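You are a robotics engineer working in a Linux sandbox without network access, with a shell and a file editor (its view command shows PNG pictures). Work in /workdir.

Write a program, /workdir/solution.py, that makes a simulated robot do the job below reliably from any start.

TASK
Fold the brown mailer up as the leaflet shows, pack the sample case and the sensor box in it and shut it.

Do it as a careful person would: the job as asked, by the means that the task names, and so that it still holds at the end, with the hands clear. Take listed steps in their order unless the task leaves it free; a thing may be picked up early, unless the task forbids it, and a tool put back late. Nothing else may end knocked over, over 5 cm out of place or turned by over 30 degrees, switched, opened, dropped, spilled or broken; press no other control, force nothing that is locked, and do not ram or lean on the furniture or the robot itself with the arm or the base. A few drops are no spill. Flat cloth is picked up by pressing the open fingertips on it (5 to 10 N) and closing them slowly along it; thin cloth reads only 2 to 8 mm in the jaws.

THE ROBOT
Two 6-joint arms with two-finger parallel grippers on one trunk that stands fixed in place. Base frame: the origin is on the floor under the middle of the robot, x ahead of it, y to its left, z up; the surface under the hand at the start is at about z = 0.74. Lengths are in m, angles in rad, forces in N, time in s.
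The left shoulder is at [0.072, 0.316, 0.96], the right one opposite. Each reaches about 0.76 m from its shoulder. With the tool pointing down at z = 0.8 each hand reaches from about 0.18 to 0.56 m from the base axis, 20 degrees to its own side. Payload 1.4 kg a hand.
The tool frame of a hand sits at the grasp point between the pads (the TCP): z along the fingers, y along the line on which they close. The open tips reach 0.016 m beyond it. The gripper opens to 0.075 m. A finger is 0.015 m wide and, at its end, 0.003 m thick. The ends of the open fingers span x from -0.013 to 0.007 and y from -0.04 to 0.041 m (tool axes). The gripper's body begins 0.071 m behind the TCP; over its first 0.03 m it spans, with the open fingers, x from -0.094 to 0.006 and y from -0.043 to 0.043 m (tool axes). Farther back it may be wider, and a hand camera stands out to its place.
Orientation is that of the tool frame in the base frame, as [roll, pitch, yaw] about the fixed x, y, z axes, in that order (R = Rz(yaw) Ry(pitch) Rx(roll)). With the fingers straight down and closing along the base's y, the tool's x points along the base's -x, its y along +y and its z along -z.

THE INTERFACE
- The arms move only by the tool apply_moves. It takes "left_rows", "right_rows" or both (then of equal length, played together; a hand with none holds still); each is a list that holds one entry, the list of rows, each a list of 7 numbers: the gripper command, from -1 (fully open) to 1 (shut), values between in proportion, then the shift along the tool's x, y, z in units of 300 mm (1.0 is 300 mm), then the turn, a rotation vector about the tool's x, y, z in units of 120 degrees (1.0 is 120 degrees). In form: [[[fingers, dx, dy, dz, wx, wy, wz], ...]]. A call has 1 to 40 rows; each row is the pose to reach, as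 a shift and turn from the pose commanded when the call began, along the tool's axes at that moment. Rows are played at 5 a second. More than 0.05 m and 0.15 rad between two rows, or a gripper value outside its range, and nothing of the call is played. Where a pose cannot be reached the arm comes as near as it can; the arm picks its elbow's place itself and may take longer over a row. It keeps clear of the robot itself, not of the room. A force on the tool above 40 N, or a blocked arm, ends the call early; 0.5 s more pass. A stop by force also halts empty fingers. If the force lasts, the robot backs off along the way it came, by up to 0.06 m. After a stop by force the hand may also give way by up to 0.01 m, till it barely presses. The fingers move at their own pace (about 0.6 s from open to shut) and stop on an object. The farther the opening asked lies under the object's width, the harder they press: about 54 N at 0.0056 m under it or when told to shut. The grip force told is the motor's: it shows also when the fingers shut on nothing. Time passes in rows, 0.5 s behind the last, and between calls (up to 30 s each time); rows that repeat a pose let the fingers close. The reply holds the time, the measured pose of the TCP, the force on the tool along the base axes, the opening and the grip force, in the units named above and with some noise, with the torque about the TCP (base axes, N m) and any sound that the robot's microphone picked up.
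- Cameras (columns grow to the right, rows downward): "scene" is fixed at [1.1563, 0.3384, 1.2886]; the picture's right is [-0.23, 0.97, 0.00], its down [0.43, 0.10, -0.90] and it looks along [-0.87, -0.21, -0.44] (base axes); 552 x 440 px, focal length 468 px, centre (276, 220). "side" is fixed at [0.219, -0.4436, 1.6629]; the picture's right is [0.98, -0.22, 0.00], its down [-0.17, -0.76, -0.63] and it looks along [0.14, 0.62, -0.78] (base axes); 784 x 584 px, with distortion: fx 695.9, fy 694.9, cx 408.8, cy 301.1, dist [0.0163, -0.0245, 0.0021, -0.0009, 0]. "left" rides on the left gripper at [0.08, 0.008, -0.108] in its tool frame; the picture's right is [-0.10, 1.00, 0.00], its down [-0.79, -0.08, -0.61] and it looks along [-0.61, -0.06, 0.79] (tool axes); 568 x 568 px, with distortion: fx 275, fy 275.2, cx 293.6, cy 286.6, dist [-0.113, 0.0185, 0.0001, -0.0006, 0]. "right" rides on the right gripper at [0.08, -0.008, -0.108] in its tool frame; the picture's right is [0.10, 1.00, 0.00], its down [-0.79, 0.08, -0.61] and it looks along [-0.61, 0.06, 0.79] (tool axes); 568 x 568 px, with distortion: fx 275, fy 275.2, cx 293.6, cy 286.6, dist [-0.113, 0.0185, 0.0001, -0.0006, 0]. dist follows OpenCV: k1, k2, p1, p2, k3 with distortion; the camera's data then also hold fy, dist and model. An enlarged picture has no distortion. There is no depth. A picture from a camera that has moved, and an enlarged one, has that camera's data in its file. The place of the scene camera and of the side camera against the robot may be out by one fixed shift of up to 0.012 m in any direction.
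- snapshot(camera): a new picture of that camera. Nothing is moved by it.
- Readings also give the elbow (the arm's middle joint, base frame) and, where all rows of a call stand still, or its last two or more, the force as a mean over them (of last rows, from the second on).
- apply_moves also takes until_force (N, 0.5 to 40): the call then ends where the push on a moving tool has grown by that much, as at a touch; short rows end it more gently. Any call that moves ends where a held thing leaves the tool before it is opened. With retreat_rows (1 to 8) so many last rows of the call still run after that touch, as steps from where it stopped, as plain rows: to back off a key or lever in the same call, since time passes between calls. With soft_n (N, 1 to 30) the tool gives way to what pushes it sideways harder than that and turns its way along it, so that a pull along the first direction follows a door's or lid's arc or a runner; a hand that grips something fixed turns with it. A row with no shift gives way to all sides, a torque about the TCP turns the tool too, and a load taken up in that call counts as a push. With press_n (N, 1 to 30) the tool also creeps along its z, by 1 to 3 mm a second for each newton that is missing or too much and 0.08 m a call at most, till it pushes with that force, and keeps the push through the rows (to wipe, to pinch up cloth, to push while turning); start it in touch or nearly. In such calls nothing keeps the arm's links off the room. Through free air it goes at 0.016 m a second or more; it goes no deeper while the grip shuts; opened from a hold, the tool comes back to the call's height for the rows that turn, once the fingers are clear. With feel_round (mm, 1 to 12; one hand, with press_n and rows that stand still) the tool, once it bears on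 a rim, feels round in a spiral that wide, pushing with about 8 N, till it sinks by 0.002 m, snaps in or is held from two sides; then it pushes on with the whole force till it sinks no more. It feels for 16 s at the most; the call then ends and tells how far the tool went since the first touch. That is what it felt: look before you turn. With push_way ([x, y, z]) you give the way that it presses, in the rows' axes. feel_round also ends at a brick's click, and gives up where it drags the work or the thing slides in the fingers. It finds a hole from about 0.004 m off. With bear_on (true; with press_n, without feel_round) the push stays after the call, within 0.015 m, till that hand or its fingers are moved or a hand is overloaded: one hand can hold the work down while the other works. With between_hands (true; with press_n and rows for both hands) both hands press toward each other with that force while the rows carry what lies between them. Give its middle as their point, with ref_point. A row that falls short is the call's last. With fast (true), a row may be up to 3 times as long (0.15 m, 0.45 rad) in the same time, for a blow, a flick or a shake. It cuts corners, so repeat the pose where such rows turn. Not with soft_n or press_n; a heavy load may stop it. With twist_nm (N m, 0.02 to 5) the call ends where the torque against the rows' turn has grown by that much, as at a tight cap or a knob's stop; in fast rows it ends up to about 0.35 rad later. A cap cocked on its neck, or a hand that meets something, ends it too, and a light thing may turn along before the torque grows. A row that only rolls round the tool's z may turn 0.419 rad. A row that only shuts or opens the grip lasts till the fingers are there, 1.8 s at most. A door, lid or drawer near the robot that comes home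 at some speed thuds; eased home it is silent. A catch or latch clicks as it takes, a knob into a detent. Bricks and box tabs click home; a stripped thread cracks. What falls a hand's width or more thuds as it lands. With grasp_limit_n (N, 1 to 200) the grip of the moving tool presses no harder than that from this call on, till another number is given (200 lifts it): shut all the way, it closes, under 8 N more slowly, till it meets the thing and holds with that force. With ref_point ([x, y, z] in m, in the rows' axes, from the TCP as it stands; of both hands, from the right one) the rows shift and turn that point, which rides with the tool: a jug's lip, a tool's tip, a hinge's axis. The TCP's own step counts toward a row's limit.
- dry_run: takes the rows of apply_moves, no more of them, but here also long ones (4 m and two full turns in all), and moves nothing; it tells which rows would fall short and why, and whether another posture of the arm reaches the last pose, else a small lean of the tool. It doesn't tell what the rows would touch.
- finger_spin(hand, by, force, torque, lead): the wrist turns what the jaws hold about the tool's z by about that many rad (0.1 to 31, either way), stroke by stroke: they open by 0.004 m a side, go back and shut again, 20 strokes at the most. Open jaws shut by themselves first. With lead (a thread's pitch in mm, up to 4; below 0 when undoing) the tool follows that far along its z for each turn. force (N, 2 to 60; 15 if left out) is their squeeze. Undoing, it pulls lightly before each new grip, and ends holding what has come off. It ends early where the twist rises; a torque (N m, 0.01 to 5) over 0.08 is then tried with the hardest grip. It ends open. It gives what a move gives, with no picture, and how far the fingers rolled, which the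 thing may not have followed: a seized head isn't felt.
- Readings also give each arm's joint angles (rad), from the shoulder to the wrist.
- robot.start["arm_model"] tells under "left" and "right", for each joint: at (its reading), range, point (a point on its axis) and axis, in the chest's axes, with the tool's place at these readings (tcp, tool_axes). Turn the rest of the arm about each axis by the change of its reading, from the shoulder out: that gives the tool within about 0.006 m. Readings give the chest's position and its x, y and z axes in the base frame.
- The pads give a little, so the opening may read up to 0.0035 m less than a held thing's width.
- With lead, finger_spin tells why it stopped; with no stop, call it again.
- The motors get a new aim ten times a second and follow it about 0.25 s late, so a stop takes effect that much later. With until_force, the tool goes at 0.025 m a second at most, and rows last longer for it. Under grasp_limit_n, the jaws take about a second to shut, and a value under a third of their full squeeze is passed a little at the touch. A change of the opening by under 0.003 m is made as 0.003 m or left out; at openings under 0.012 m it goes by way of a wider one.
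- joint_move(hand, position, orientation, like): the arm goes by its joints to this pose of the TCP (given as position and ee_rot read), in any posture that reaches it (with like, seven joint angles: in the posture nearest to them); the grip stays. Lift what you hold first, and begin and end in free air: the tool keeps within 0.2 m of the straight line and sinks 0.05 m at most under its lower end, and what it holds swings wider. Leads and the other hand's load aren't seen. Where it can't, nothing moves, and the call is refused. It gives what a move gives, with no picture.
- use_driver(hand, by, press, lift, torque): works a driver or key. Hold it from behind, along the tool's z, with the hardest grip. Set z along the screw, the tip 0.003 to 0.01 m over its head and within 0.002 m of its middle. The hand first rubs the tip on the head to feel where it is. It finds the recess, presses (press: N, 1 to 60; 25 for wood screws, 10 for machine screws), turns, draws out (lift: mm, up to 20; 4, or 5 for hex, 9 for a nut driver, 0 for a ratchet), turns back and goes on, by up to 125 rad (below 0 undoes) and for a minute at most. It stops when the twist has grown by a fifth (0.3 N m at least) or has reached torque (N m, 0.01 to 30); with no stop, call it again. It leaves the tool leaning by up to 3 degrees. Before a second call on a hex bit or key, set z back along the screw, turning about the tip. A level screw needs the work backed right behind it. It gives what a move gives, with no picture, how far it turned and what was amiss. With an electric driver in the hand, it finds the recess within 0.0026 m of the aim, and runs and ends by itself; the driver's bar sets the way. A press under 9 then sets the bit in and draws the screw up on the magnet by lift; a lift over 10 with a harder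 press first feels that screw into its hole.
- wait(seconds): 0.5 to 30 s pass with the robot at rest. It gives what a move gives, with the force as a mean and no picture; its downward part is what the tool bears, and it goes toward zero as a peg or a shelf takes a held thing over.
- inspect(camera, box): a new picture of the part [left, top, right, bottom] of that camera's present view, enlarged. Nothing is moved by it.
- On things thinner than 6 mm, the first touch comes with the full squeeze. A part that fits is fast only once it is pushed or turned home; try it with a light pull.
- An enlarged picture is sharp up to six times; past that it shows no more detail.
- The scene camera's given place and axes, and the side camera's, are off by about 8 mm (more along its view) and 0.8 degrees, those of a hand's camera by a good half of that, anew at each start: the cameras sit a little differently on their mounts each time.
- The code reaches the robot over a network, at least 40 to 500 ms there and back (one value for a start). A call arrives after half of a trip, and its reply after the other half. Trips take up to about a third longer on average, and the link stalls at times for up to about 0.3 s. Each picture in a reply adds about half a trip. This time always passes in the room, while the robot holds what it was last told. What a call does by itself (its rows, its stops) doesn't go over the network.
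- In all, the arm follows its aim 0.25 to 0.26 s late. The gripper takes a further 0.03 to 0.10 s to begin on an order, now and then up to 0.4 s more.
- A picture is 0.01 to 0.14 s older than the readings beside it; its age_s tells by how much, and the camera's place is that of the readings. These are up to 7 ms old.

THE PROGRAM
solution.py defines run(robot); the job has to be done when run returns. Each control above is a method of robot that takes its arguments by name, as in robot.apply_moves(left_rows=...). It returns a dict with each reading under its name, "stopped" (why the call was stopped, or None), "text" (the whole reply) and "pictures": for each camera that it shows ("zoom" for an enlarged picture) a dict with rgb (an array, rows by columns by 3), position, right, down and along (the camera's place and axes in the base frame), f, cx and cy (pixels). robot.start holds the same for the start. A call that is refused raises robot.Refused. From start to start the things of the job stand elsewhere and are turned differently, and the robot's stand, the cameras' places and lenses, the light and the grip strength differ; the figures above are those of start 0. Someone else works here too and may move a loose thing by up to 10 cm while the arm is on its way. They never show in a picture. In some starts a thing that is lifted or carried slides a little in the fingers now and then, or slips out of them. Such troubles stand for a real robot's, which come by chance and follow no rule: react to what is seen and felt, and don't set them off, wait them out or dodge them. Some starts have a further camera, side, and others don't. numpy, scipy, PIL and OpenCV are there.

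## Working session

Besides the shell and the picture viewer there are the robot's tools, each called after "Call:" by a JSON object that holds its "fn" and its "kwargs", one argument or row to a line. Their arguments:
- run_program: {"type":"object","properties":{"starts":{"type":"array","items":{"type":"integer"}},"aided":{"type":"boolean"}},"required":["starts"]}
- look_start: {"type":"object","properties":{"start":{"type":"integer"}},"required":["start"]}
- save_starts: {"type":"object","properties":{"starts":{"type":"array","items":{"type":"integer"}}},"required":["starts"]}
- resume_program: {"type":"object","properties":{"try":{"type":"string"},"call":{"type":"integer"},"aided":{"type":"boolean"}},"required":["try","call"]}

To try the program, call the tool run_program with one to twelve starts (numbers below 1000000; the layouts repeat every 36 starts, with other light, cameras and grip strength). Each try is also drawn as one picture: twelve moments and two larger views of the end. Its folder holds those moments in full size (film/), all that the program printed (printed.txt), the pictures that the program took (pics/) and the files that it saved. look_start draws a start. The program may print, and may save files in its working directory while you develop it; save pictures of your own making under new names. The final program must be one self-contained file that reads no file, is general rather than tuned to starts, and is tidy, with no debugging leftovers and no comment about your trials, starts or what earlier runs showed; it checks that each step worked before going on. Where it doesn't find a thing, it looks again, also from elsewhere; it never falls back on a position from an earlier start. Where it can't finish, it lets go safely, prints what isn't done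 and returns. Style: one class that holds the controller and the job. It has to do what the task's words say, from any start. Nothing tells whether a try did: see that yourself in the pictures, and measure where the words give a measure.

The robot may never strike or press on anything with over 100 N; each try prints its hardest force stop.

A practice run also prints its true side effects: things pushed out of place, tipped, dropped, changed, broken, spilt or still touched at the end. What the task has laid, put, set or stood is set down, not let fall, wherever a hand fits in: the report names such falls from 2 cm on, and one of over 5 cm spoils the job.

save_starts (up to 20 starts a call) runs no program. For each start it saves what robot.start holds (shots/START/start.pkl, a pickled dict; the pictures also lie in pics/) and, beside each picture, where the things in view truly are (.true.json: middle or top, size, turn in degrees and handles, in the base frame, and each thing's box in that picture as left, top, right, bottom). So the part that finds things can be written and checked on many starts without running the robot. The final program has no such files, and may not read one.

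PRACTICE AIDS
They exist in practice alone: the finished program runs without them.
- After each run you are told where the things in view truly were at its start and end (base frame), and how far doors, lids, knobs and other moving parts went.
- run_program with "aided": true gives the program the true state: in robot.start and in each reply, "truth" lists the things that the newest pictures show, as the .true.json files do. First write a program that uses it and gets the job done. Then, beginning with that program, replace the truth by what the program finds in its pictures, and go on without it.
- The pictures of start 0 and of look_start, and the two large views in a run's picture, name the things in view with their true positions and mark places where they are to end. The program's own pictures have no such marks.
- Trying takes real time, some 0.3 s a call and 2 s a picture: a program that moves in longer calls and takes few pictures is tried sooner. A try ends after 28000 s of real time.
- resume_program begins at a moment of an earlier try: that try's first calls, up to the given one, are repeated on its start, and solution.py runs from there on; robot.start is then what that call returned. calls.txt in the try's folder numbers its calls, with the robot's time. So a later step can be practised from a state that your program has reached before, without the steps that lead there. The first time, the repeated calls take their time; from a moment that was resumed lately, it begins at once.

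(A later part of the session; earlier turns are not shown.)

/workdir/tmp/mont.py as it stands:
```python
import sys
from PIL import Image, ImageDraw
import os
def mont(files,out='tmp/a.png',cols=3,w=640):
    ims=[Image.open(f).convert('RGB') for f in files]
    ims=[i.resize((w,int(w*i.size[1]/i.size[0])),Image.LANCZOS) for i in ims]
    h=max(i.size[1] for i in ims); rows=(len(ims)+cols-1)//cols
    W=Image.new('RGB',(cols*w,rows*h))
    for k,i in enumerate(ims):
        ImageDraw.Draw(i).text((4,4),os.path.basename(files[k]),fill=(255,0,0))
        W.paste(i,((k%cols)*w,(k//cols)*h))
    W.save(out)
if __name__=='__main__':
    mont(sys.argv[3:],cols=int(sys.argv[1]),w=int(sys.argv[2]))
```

View /workdir/tmp/a.png

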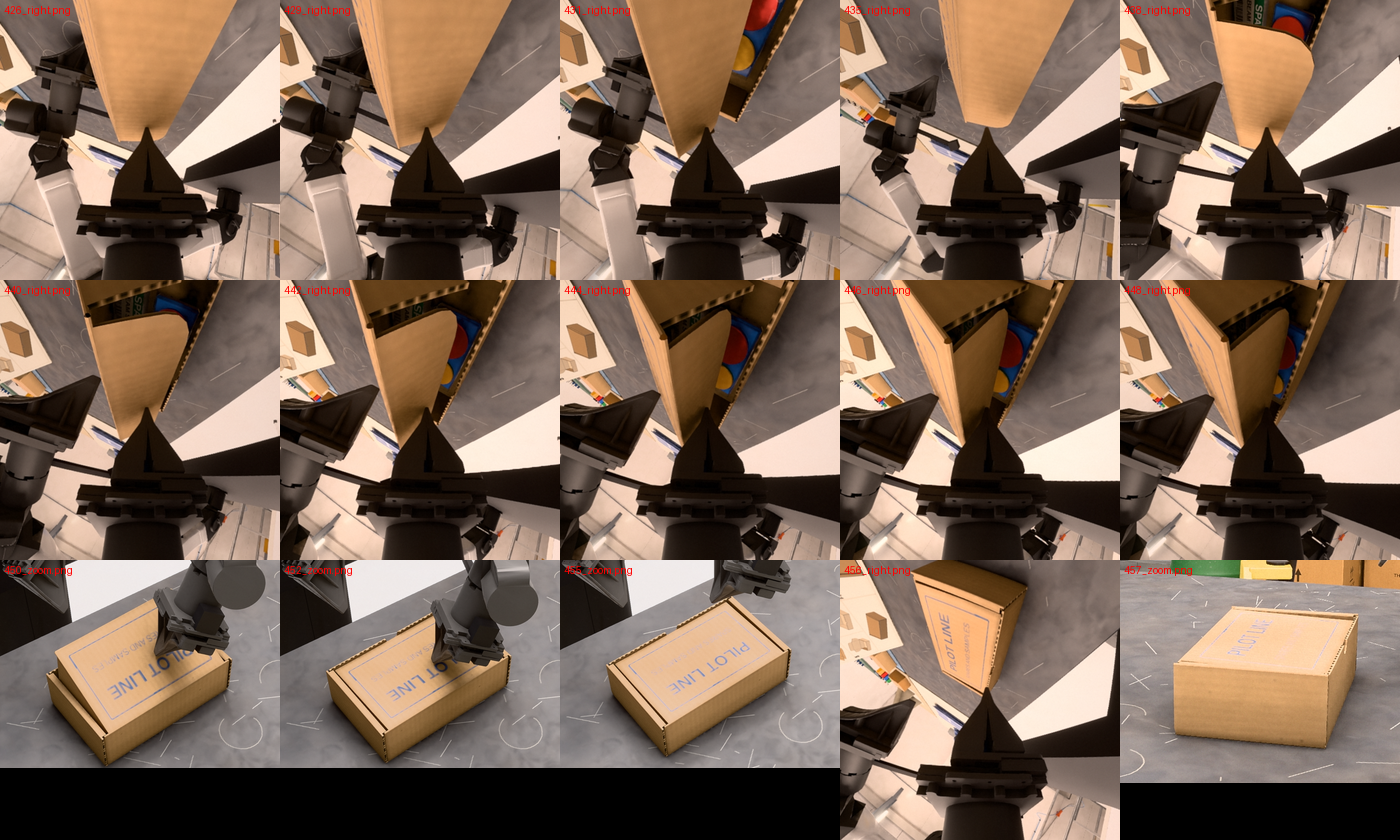

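```bash
cd /workdir; ls dev tmp | head -120; wc -l dev/*.py; cat dev/lib0.py dev/kin0.py
```

```text
dev:
col0.py
e1.py
e2.py
e3.py
e4.py
e5.py
fake.py
flat0.py
kin0.py
lib0.py
lib1.py
lib2.py
mk.sh
st.py
st_old.py
util.py

tmp:
a.png
beam.py
beam2.py
c.py
c2.py
c3.py
c4.py
c5.py
c6.py
cal.pkl
cal9.pkl
calb14.pkl
calb30.pkl
calb9.pkl
d.py
fake
g.py
geo.py
h1.py
kin.py
kp.py
last.sh
mont.py
o1.py
o2.py
o3.py
o4.py
o5.py
off.py
rect.py
side0.png
side1.png
side2.png
sph.py
sum.py
t.py
tip.py
top.py
   19 dev/col0.py
   22 dev/e1.py
   35 dev/e2.py
   16 dev/e3.py
   16 dev/e4.py
   15 dev/e5.py
   22 dev/fake.py
   35 dev/flat0.py
   31 dev/kin0.py
   47 dev/lib0.py
   88 dev/lib1.py
  101 dev/lib2.py
  249 dev/st.py
  229 dev/st_old.py
   12 dev/util.py
  937 total
import numpy as np, cv2, time, pickle, os
from scipy.spatial.transform import Rotation as Rot
np.set_printoptions(precision=4,suppress=True,linewidth=200)
def unit(v):
    v=np.asarray(v,float); return v/np.linalg.norm(v)
def rv(v): return Rot.from_rotvec(v).as_matrix()
def Rz(a): return rv([0,0,a])
def frame(z,x):
    z=unit(z); x=np.asarray(x,float); x=unit(x-z*(x@z)); return np.column_stack([x,np.cross(z,x),z])
DOWN=frame([0,0,-1],[-1,0,0])
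class Bot:
    def __init__(s,robot):
        s.robot=robot; s.r=robot.start
        s.cmd={h:s.read(h) for h in('left','right')}
        s.grip={h:1-2*s.r[h+'_finger_gap']/0.075 for h in('left','right')}
    def read(s,h):
        return np.array(s.r[h+'_position']),Rot.from_euler('xyz',s.r[h+'_ee_rot']).as_matrix()
    def play(s,paths,**kw):
        n=max(len(p) for p in paths.values())
        for i in range(0,n,40):
            args={}
            last={}
            for h,P in paths.items():
                P=(P+[P[-1]]*(n-len(P)))[i:i+40]
                p0,R0=s.cmd[h]
                args[h+'_rows']=[[[float(np.clip(g,-1,1))]+list(map(float,R0.T@(p-p0)/0.3))+list(map(float,Rot.from_matrix(R0.T@R).as_rotvec()/np.radians(120))) for p,R,g in P]]
                last[h]=P[-1]
            t=time.time()
            s.r=s.robot.apply_moves(**args,**kw)
            s.dt=time.time()-t
            for h,(p,R,g) in last.items(): s.cmd[h]=(p,R); s.grip[h]=g
            if s.r['stopped']: s.cmd.update({h:s.read(h) for h in paths}); break
        return s.r
    def path(s,h,way,step=0.03,turn=0.12,hold=1):
        p,R=s.cmd[h]; g=s.grip[h]; out=[]
        for w in way:
            p1=np.asarray(w[0],float) if w[0] is not None else p; R1=w[1] if len(w)>1 and w[1] is not None else R; g=w[2] if len(w)>2 else g
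            d=Rot.from_matrix(R.T@R1).as_rotvec()
            n=max(1,int(np.ceil(max(np.linalg.norm(p1-p)/step,np.linalg.norm(d)/turn))))
            for k in range(1,n+1): out.append((p+(p1-p)*k/n,R@rv(d*k/n),g))
            p,R=p1,R1
        return out+[out[-1]]*hold
    def go(s,step=0.03,turn=0.12,hold=1,kw={},**ways):
        return s.play({h:s.path(h,w,step,turn,hold) for h,w in ways.items()},**kw)
    def show(s,h,tag=''):
        p,R=s.read(h); pc,Rc=s.cmd[h]
        print(tag,h,'t',s.r['clock'],'p',p,'err',((p-pc)*1000).round(1),'rot',np.degrees(Rot.from_matrix(R@Rc.T).as_rotvec()).round(1),'F',s.r[h+'_force'],'gap',s.r[h+'_finger_gap'],'q',s.r[h+'_joint angles'],'dt %.1f'%s.dt)
SIDE={'left':1.0,'right':-1.0}
CHEST=0.96
QLO=np.array([-2.583,-1.536,0.035,-1.536,0.035,-2.059]); QHI=np.array([3.019,2.059,3.054,1.536,3.107,2.059])
Q0=np.array([0,0,np.pi/2,0,np.pi/2,0])
def chain(h):
    m=SIDE[h]
    P=np.array([[0.06,0,0],[0.08,0,0],[0.08,0,0.264],[0.325,0,0.324],[0.399,0,0.324],[0.399,0,0.324]])+[0,0.3*m,CHEST]
    A=np.array([[0,0,-m],[0,1,0],[0,1,0],[0,1,0],[0,0,m],[-m,0,0]],float)
    return P,A,np.array([0.5653,0.3*m,CHEST+0.28]),np.array([[0,0,1.],[0,1,0],[-1,0,0]])
def fk(h,q,full=False):
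    P,A,tcp,T=chain(h); R=np.eye(3); t=np.zeros(3); ps=[];ax=[]
    for i in range(6):
        ps.append(R@P[i]+t); ax.append(R@A[i])
        r=rv(A[i]*(q[i]-Q0[i])); t=t+R@(P[i]-r@P[i]); R=R@r
    if full: return R@tcp+t,R@T,np.array(ps),np.array(ax)
    return R@tcp+t,R@T
def ik(h,p,R):
    m=SIDE[h]; w=np.asarray(p)-0.1663*R[:,2]-0.044*R[:,0]-[0.06,0.3*m,CHEST]
    a=np.arctan2(w[1],w[0]); L=Rz(-a)@R; z=L[:,2]
    side=np.arcsin(np.clip(z[1],-1,1)); pitch=np.arctan2(-z[2],z[0])
    r=np.hypot(w[0],w[1])-0.02-0.074*np.cos(pitch); v=w[2]+0.074*np.sin(pitch)
    l1,l2=0.264,np.hypot(0.245,0.06); d=np.hypot(r,v)
    c=(l1*l1+d*d-l2*l2)/(2*l1*d)
    if abs(c)>1: return None
    q1=np.arctan2(r,v)-np.arccos(c)
    fore=np.arctan2(-(v-l1*np.cos(q1)),r-l1*np.sin(q1))+np.arctan2(0.06,0.245)
    x=(rv([0,pitch,0])@Rz(side)).T@L[:,0]
    roll=np.arctan2(x[1],-x[2])
    return np.array([-m*a,q1,fore-q1+np.pi/2,pitch-fore,np.pi/2+m*side,-m*roll])
def margin(q): return -9 if q is None else min((q-QLO).min(),(QHI-q).min())
def joints(r,h): return np.delete(np.array(r[h+'_joint angles']),2)
```

```bash
cd /workdir; cat dev/lib1.py dev/col0.py dev/lib2.py; cat dev/mk.sh tmp/last.sh
```

```text
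TABLE=0.74
def grav(ps,ax,p,R):
    ms=[(1,(ps[1]+ps[2])/2,1.47),(2,(ps[2]+ps[3])/2,0.98),(3,ps[4],0.46),(4,ps[4],0.35),(5,p-0.10*R[:,2]-0.044*R[:,0],0.6)]
    return np.array([sum(np.cross(c-ps[i],[0,0,-9.81*m])@ax[i] for k,c,m in ms if k>=i) for i in range(6)])
# off6 sag6 back6 basep3 baser3 len4 camp3 camr3
MEAN=np.r_[np.zeros(6),0,0,0,0.006,0.003,0,np.radians([0.18,0.07,0.04,0.07,0.1,0.1]),0,0,0,0,-0.022,0,np.zeros(10)]
SIG=np.r_[0.015,0.02,0.02,0.035,0.03,0.045,1e-5,0.001,0.001,0.003,0.003,1e-5,[0.001]*6,[0.008]*3,[0.006]*3,[0.0026]*4,[0.003]*3,[0.005]*3]
def true_fk(h,x,q,lag,jac=False):
    p,R,ps,ax=fk(h,q,True); g=grav(ps,ax,p,R)
    p,R,ps,ax=fk(h,q+x[:6]+x[6:12]*g+x[12:18]*lag,True)
    L=np.array([unit(ps[2]-ps[1]),unit(ps[3]-ps[2]),unit(ps[4]-ps[3]),ax[1]])
    W=rv(x[21:24]); p2=W@(p+x[24:28]@L-ps[0])+ps[0]+x[18:21]
    if not jac: return p2,W@R
    J=np.c_[np.cross(ax,p-ps),ax].T
    return p2,W@R,np.c_[J,J*g,J*lag,np.eye(6)[:,:3],np.c_[np.cross(np.eye(3),p-ps[0]),np.eye(3)].T,np.r_[L.T,np.zeros((3,4))]]
FRICTION=np.radians([0.28,1.25,0.85,0.7,0.75,0.68]); KP=np.array([80,80,80,10,10,10.])
class Bot2(Bot):
    def __init__(s,robot,cal):
        Bot.__init__(s,robot); s.cal=cal; s.n=0
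        s.q={h:joints(s.r,h) for h in SIDE}; s.dir={h:np.zeros(6) for h in SIDE}; s.F={h:np.zeros(3) for h in SIDE}
        s.des={h:true_fk(h,cal[h],s.q[h],np.zeros(6)) for h in SIDE}; s.log=open('log.txt','w')
    def say(s,*a): print(*a,file=s.log,flush=True)
    def save(s,name):
        pickle.dump({k:v for k,v in s.__dict__.items() if k not in('robot','log')},open(f'{name}.pkl','wb')); s.say('CHECKPOINT',name,s.n)
    def restore(s,path): s.__dict__.update(pickle.load(open(path,'rb')))
    def true(s,h):
        q=joints(s.r,h); return true_fk(h,s.cal[h],q,np.tanh((q-ik(h,*s.cmd[h]))/0.004))
    def solve(s,h,p,R,lag):
        pa,Ra=p.copy(),R
        for i in range(3):
            q=ik(h,pa,Ra); assert q is not None,('unreachable',h,s.n,s.Rb.T@(p-s.cb)); pt,Rt=true_fk(h,s.cal[h],q,lag); pa=pa+p-pt; Ra=R@Rt.T@Ra
        return ik(h,pa,Ra)
    def mv(s,step=0.02,turn=0.09,hold=1,F={},kw={},**ways):
        paths={}
        for h,way in ways.items():
            keep=s.cmd[h]; s.cmd[h]=s.des[h]; P=s.path(h,way,step,turn,hold); s.cmd[h]=keep; out=[]
            F0=s.F[h]; F1=np.array(F.get(h,F0),float)
            for k,(p,R,g) in enumerate(P):
                q=s.solve(h,p,R,-s.dir[h])
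                if margin(q)<0: s.say('LIMIT',h,q)
                s.dir[h]=np.clip(s.dir[h]+(q-s.q[h])/0.004,-1,1); s.q[h]=q
                f=F0+(F1-F0)*min(1,(k+1)/3); pp,RR,ps,ax=fk(h,q,True)
                out.append(fk(h,q+s.dir[h]*FRICTION+np.cross(ax,pp-ps)@f/KP)+(g,))
            s.des[h]=P[-1][:2]; paths[h]=out; s.F[h]=F1
        n=max(len(p) for p in paths.values()); paths={h:[s.cmd[h]+(s.grip[h],)]+P+[P[-1]]*(n-len(P)) for h,P in paths.items()}; fine={h:[] for h in paths}
        for k in range(n):
            D={h:(P[k+1][0]-P[k][0],Rot.from_matrix(P[k][1].T@P[k+1][1]).as_rotvec()) for h,P in paths.items()}
            m=int(max(max(np.linalg.norm(a)/0.048,np.linalg.norm(w)/0.145) for a,w in D.values()))+1
            for h,P in paths.items(): fine[h]+=[(P[k][0]+D[h][0]*j/m,P[k][1]@rv(D[h][1]*j/m),P[k+1][2]) for j in range(1,m+1)]
        paths=fine; n=max(len(p) for p in paths.values()); s.n+=(n+39)//40
        c=min(apart(*[spheres(h,ik(h,*(paths[h][min(k,len(paths[h])-1)][:2] if h in paths else s.cmd[h])),0.0375*(1-(paths[h][min(k,len(paths[h])-1)][2] if h in paths else s.grip[h]))) for h in SIDE],True) for k in range(n))
        if c[0]<(0.04 if min(c[1:])<15 else 0.01): s.say('CLEARANCE',s.n,c)
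        for h,P in paths.items():
            c=min(selfgap(h,ik(h,p,R),0.0375*(1-g)) for p,R,g in P)
            if c<0.012: s.say('CLEARBODY',s.n,h,round(c*1e3))
        r=s.play(paths,**kw)
        for l in r['text'].split('\n'):
            if not l.startswith(('clock','left_','right_','chest','left joints','right joints')): s.say('   >',l)
        assert 'out of reach' not in r['text']
        return r
    def truth(s):
        T={t['name'].replace('brown mailer ',''):t for t in s.r.get('truth',[])}; m=T.get('brown mailer',{})
        return f"box {m.get('centre')} {m.get('yaw')} tilt {m.get('tilt')} "+' '.join(f"{''.join(w[0] for w in n.split()) if n!='lid' else n}={t['now']:.0f}" for n,t in sorted(T.items()) if 'now' in t and abs(t['now'])>0.5)
    def rep(s,h,tag=''):
        p,R=s.true(h); pd,Rd=s.des[h]
        s.say(s.n,tag,h,'tip',(s.Rb.T@(p+0.016*R[:,2]-s.cb)*1e3).round(1),'err',(s.Rb.T@(p-pd)*1e3).round(1),np.degrees(Rot.from_matrix(R@Rd.T).as_rotvec()).round(1),'F',s.r[h+'_force'],'gap',s.r[h+'_finger_gap'],s.truth())
    def look(s,centre=None,w=130,cam='side'):
        c=s.side; P=s.cb+s.Rb@(np.zeros(3) if centre is None else np.array(centre)/1e3)
        q=np.array([c['right'],c['down'],c['along']])@(P-c['position']); u=np.array([c['cx'],c['cy']])+c['f']*q[:2]/q[2]
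        s.n+=1; r=s.robot.inspect(camera='side',box=[int(u[0]-w),int(u[1]-w*0.75),int(u[0]+w),int(u[1]+w*0.75)]); s.r['truth']=r.get('truth',[])
    def snap(s,h):
        s.n+=1; r=s.robot.snapshot(camera=h); s.r['truth']=r.get('truth',[]); return r['pictures'][h]
    def W(s,at,z,x,g,pt=(0,0,16)):
        R=s.Rb@frame(z,x); return (s.cb+s.Rb@np.array(at,float)/1e3-R@np.array(pt,float)/1e3,R,g)
def setup(robot,res=None):
    b=Bot2(robot,pickle.load(open('/workdir/tmp/cal9.pkl','rb')))
    if res: b.restore(res); return b
    b.side={k:v for k,v in robot.start['pictures']['side'].items() if k!='rgb'}
    b.cb=np.array([0.429,0.132,0.74]); b.Rb=Rz(np.radians(-94.05)); return b
def dry(b,**ways):
    args={}
    for h,way in ways.items():
        p0,R0=b.cmd[h]; args[h+'_rows']=[[[float(g)]+list(map(float,R0.T@(p-p0)/0.3))+list(map(float,Rot.from_matrix(R0.T@R).as_rotvec()/np.radians(120))) for p,R,g in way]]
    b.n+=1; return b.robot.dry_run(**args)
def tipzoom(b,h,pt,w=50):
    from numpy.linalg import norm
    m=SIDE[h]; q=np.array([[-0.1*m,1,0],[-0.79,-0.08*m,-0.61],[-0.61,-0.06*m,0.79]])@(np.array(pt)/1e3-[0.08,0.008*m,-0.108]); u=np.array([293.6,286.6])+275*q[:2]/q[2]
    b.n+=1; r=b.robot.inspect(camera=h,box=[int(u[0]-w),int(u[1]-w),int(u[0]+w),int(u[1]+w)]); b.r['truth']=r.get('truth',[])
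def line(a,b,n): return list(np.linspace(a,b,n))
# spheres in tool frame (mm): x,y,z,r
BODY=np.array(line([-44,0,-100,29],[-44,0,-180,30],5)+[[x,y,-76,15] for x in(-84,-58,-32,-7) for y in(-30,-10,10,30)]+[[-86,0,-98,16]]+line([0,0,-124,6],[64,0,-124,6],5)+[[84,0,-122,18]])/1e3
FINGER=np.array([[0,1.5,13,3.5],[-4,2,4,5],[-1,4,-10,7],[-18,4,-10,7],[-3,7,-28,9],[-20,7,-28,9],[-37,7,-28,9],[-6,12,-53,13],[-30,12,-53,13],[-55,12,-53,13],[-84,12,-60,13]])/1e3
def spheres(h,q,gap):
    p,R,ps,ax=fk(h,q,True)
    F=FINGER+[0,gap/2,0,0]; T=np.vstack([BODY,F,F*[1,-1,1,1]]); hand=np.c_[p+T[:,:3]@R.T,T[:,3]]
    f=rv(ax[1]*np.arctan2(0.06,0.245))@unit(ps[3]-ps[2]); up=np.cross(f,ax[1]); d=unit(ps[4]-ps[3]); o=np.cross(d,ax[1])
    A=line(np.r_[ps[1],0.04],np.r_[ps[2],0.035],7)+[np.r_[ps[2]+s*0.018*ax[1],0.04] for s in(1,-1)]+[np.r_[ps[2]+0.055*up+0.04*f,0.042]]+line(np.r_[ps[2]+0.06*up+0.08*f,0.03],np.r_[ps[3]-0.04*f,0.03],5)+[np.r_[ps[3]+s*0.008*ax[1],0.037] for s in(1,-1)]+[np.r_[ps[3]+0.02*d+0.05*o,0.03],np.r_[ps[4]+0.055*o,0.034],np.r_[ps[4]+0.08*o,0.034]]
    return np.vstack([A,hand])
def apart(A,B,arg=False):
    D=np.linalg.norm(A[:,None,:3]-B[None,:,:3],axis=2)-A[:,3:]-B[:,3]
    return (D.min(),)+np.unravel_index(D.argmin(),D.shape) if arg else D.min()
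def selfgap(h,q,gap):
    S=spheres(h,q,gap); A=S[15:]
    d=np.c_[A[:,0]-0.160,abs(A[:,1])-0.45,abs(A[:,2]-0.835)-0.042]
    c=np.linalg.norm(np.maximum(d,0),axis=1)+np.minimum(d.max(1),0)-A[:,3]
    own=np.vstack([S[:5],[[0.06,0.3*SIDE[h],z,0.05] for z in(0.89,0.93)]])
    return min(c.min(),apart(own,S[20:]))
def _panels():
    P={'base':(None,[0,0],[0,1],[(-108.3,-66.5),(108.3,-66.5),(108.3,66.5),(-108.3,66.5)]),
       'fw':('base',[0,-66.5],[0,-1],[(-105,-130),(105,-130),(105,-66.5),(-105,-66.5)]),
       'bw':('base',[0,66.5],[0,1],[(-105,66.5),(105,66.5),(105,131.4),(-105,131.4)]),
       'lid':('bw',[0,131.4],[0,1],[(-97,131.4),(97,131.4),(97,261.3),(-97,261.3)]),
       'flap':('lid',[0,261.3],[0,1],[(-92.3,261.3),(92.3,261.3),(92.3,305),(78,319.5),(-78,319.5),(-92.3,305)])}
    ear=[(105,69),(163,69.5),(167,73.5),(167,112),(141.5,126),(105,127.5)]
    for n,s in(('r',1),('l',-1)):
        m=lambda poly,t=1:[(x*s,y*t) for x,y in poly][::s*t]
        P[n+'fe']=('fw',[105*s,0],[s,0],m(ear,-1)); P[n+'be']=('bw',[105*s,0],[s,0],m(ear))
        P[n+'ow']=('base',[108.3*s,0],[s,0],m([(108.3,-67.3),(173.2,-67.3),(173.2,67.3),(108.3,67.3)]))
        P[n+'wt']=(n+'ow',[173.2*s,0],[s,0],m([(173.2,-63.3),(180,-63.3),(180,63.3),(173.2,63.3)]))
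        P[n+'iw']=(n+'wt',[180*s,0],[s,0],m([(180,-63.3),(242,-60.3),(242,60.3),(180,63.3)]))
        P[n+'lw']=('lid',[97*s,0],[s,0],m([(97,133),(108,135),(117,139.5),(135,160),(152.5,188),(152.5,234.5),(97,253.5)]))
    return P
PANELS=_panels()
def place(name,ang):
    par,o,u,_=PANELS[name]
    if par is None: return np.eye(3),np.zeros(3)
    R,t=place(par,ang); o=np.r_[o,1.5]; r=rv(np.radians(ang.get(name,0))*np.cross(np.r_[u,0],[0,0,1]))
    return R@r,t+R@(o-r@o)
def on(name,ang,p): R,t=place(name,ang); return R@np.array(p,float)+t
def hand_points(gap):
    pts=[]
    for z in list(np.arange(16,-52,-4.))+[-52,-65]:
        x0=np.interp(-z,[-16,28,44,52],[-6,-47,-70,-96]); t=np.interp(-z,[-16,12,52],[2.5,7.5,25])
        for x in np.linspace(x0,6,max(3,int((6-x0)/12)+2)): pts+=[[x,s*(gap/2+d),z] for s in(1,-1) for d in(0,t)]
    pts+=[[x,y,z] for x in np.linspace(-97,5,8) for y in np.linspace(-43,43,7) for z in(-65,-88)]
    pts+=[[-44+28.5*np.cos(a),28.5*np.sin(a),z] for a in np.arange(0,6.28,0.52) for z in np.arange(-95,-200,-15)]
    pts+=[[x,0,-124] for x in range(0,70,10)]+[[84+x,y,-123+z] for x in(-16,16) for y in(-18,18) for z in(-16,16)]
    return np.array(pts)
def gaps(P,ang,rad=0):
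    out={'table':(P[:,2]-rad).min()}
    for n,(_,_,_,poly) in PANELS.items():
        R,t=place(n,ang); q=(P-t)@R; a=np.array(poly,float); e=np.roll(a,-1,0)-a; nn=np.c_[e[:,1],-e[:,0]]/np.linalg.norm(e,axis=1)[:,None]
        d=np.c_[(q[:,:2]@nn.T-(a*nn).sum(1)).max(1),abs(q[:,2]-1.5)-1.5]; out[n]=(np.linalg.norm(np.maximum(d,0),axis=1)+np.minimum(d.max(1),0)-rad).min()
    return out
def allgaps(b,h,w,ang):
    P=hand_points(37.5*(1-w[2]))/1e3@w[1].T+w[0]; S=spheres(h,ik(h,*w[:2]),0)[10:20]
    return gaps((np.vstack([P,S[:,:3]])-b.cb)@b.Rb*1e3,ang,np.r_[np.zeros(len(P)),S[:,3]*1e3])
HAND={1:'right',-1:'left'}; LET={1:'r',-1:'l'}; UP=np.array([0,0,1.])
def lean(x,ox=0,oy=0):
    """tool axes for fingers leaning toward +x by ox and +y by oy degrees"""
    return frame(-np.array([np.tan(np.radians(ox)),np.tan(np.radians(oy)),1]),x)
class Bot3(Bot2):
    def sync(s,r=None):
        for t in (r or s.r).get('truth',[]):
            if t['name']=='brown mailer': s.cb=np.r_[t['centre'][:2],0.74]; s.Rb=Rz(np.radians(t['yaw'])); s.tilt=t['tilt']
            elif 'now' in t:
                n=t['name'].replace('brown mailer ',''); n={'lid':'lid'}.get(n) or ('flap' if 'flap' in n else ''.join(w[0] for w in n.split())); s.ang[n]=t['now']
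    def state(s): return f"box {(s.cb[:2]*1e3).round()} {np.degrees(np.arctan2(s.Rb[1,0],s.Rb[0,0])):.1f}"+(f' tilt {s.tilt}' if s.tilt else '')+' '+' '.join(f'{n}={a:.0f}' for n,a in s.ang.items() if abs(a)>0.5 and abs(a-s.told.get(n,0))>1.5 or abs(a-s.told.get(n,0))>3)
    def rep(s,h=None,tag=''):
        s.sync(); txt=''
        if h:
            p,R=s.true(h); pd,Rd=s.des[h]; txt=f"{h[0]} err {(s.Rb.T@(p-pd)*1e3).round().astype(int)} F {s.force(h).round(1)}"+(f" gap {s.r[h+'_finger_gap']*1e3:.1f}" if 0.0005<s.r[h+'_finger_gap']<0.074 else '')
        st=s.state(); box,rest=st.split(' ',1)[0],st
        box=st[:st.index(']')+7]; s.say(s.n,tag,txt,st[len(box):] if box==s.told.get('box') else st); s.told=dict(s.ang,box=box)
    def P(s,at,R,gap,pt=(0,0,16)):
        Rw=s.Rb@R; return (s.cb+s.Rb@np.array(at,float)/1e3-Rw@np.array(pt,float)/1e3,Rw,1-2*gap/75)
    def rel(s,h,d,gap=None):
        p,R=s.des[h]; return (p+s.Rb@np.array(d,float)/1e3,R,s.grip[h] if gap is None else 1-2*gap/75)
    def go(s,h,way,F=None,**k):
        if s.check:
            for w in s.path0(h,way):
                g=allgaps(s,h,w,s.ang); bad={n:round(d) for n,d in g.items() if d<2 and n not in s.check}
                if bad: s.say('TOUCH',s.n+1,bad); break
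        return s.mv(**{h:way},F={} if F is None else {h:s.Rb@np.array(F,float)},**k)
    def force(s,h):
        q=joints(s.r,h); p,R,ps,ax=fk(h,q,True); J=np.cross(ax,p+0.012*R[:,2]-ps); tau=KP*(ik(h,*s.cmd[h])-q-0.7*s.dir[h]*FRICTION); w=1/(KP*FRICTION)
        return s.Rb.T@np.linalg.lstsq(np.r_[J*w[:,None],np.eye(3)/30],np.r_[tau*w,0,0,0],rcond=None)[0]
    def err(s,h,pt=(0,0,16)):
        p,R=s.true(h); pd,Rd=s.des[h]; return s.Rb.T@(p-pd+(R-Rd)@np.array(pt)/1e3)*1e3
    def stiff(s,h):
        p,R,ps,ax=fk(h,s.q[h],True); J=np.cross(ax,p-ps); return s.Rb.T@np.linalg.inv(J.T@(J/KP[:,None]))@s.Rb/1e3
    def fix(s,h,mask=(1,1,1),tol=1.5,n=4,fmax=15):
        for i in range(n):
            e=s.err(h)*mask
            if np.linalg.norm(e)<tol or FAKE: break
            F=s.Rb.T@s.F[h]-(s.stiff(h)@e)*mask; F*=min(1,fmax/np.linalg.norm(F)); s.go(h,[(None,)],F=F,hold=2)
    def touch(s,h,up=0.5):
        s.go(h,[s.rel(h,[0,0,-7])],step=0.002,hold=0); e=s.err(h); s.say('touch at',e[2]-7)
        s.go(h,[s.rel(h,[0,0,(7 if FAKE else e[2])+up])],hold=1); return 0 if FAKE else e[2]-7
    def path0(s,h,way):
        keep=s.cmd[h]; s.cmd[h]=s.des[h]; P=s.path(h,way,0.008,0.1,0); s.cmd[h]=keep; return P
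    def see(s,centre=None,w=130,tag=''):
        c=s.side; P=s.cb+s.Rb@(np.array([0,0,.03]) if centre is None else np.array(centre)/1e3)
        q=np.array([c['right'],c['down'],c['along']])@(P-c['position']); u=np.array([c['cx'],c['cy']])+c['f']*q[:2]/q[2]
        s.n+=1; s.r['truth']=s.robot.inspect(camera='side',box=[int(u[0]-w),int(u[1]-w*0.75),int(u[0]+w),int(u[1]+w*0.75)]).get('truth',[]); s.rep(None,'see '+tag)
    def scene(s,centre=None,w=70,tag=''):
        c=s.scn; P=s.cb+s.Rb@(np.array([0,0,.03]) if centre is None else np.array(centre)/1e3)
        q=np.array([c['right'],c['down'],c['along']])@(P-c['position']); u=np.array([c['cx'],c['cy']])+c['f']*q[:2]/q[2]
        s.n+=1; s.r['truth']=s.robot.inspect(camera='scene',box=[int(u[0]-w),int(u[1]-w*0.75),int(u[0]+w),int(u[1]+w*0.75)]).get('truth',[]); s.rep(None,'scene '+tag)
    def cam(s,h,tag=''): s.snap(h); s.rep(None,'cam '+tag)
def run(robot):
    b=Bot3(robot,pickle.load(open('/workdir/tmp/calb14.pkl','rb'))); b.check=()
    if FROM: b.restore('/workdir/runs/'+FROM+'.pkl')
    else:
        b.side,b.scn=({k:v for k,v in robot.start['pictures'][c].items() if k!='rgb'} for c in('side','scene'))
        b.cb=np.array([0.366,0.078,0.74]); b.Rb=Rz(np.radians(-94.05)); b.ang={}; b.told={}; b.tilt=0
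    if type(robot).__name__=='Fake': robot.fake(b)
    for st in STAGES: b.say('==',st); eval(st); b.save(''.join(c for c in st.replace('(b','',1) if c.isalnum() or c=='-'))
# usage: sh dev/mk.sh "run/checkpoint" "stage(b)" ...
F=$1; shift
cat dev/lib0.py dev/kin0.py dev/lib1.py dev/col0.py dev/lib2.py dev/st.py > solution.py
python3 - "$F" "$@" >> solution.py <<'P'
import sys; print('FROM=%r; STAGES=%r'%(sys.argv[1],sys.argv[2:]))
P
python3 dev/fake.py
[ -n "$F" ] && python3 -c "import pickle;print('resume at call',pickle.load(open('/workdir/runs/$F.pkl','rb'))['n'])"
rm -f tmp/a.png; R=$(ls -d runs/* | sort | tail -1); echo $R; sed "s/box .* tilt 0//" $R/log.txt; python3 tmp/mont.py ${1:-4} ${2:-480} $(ls $R/pics/*.png | grep -v /000_ | tail -${3:-12})
```

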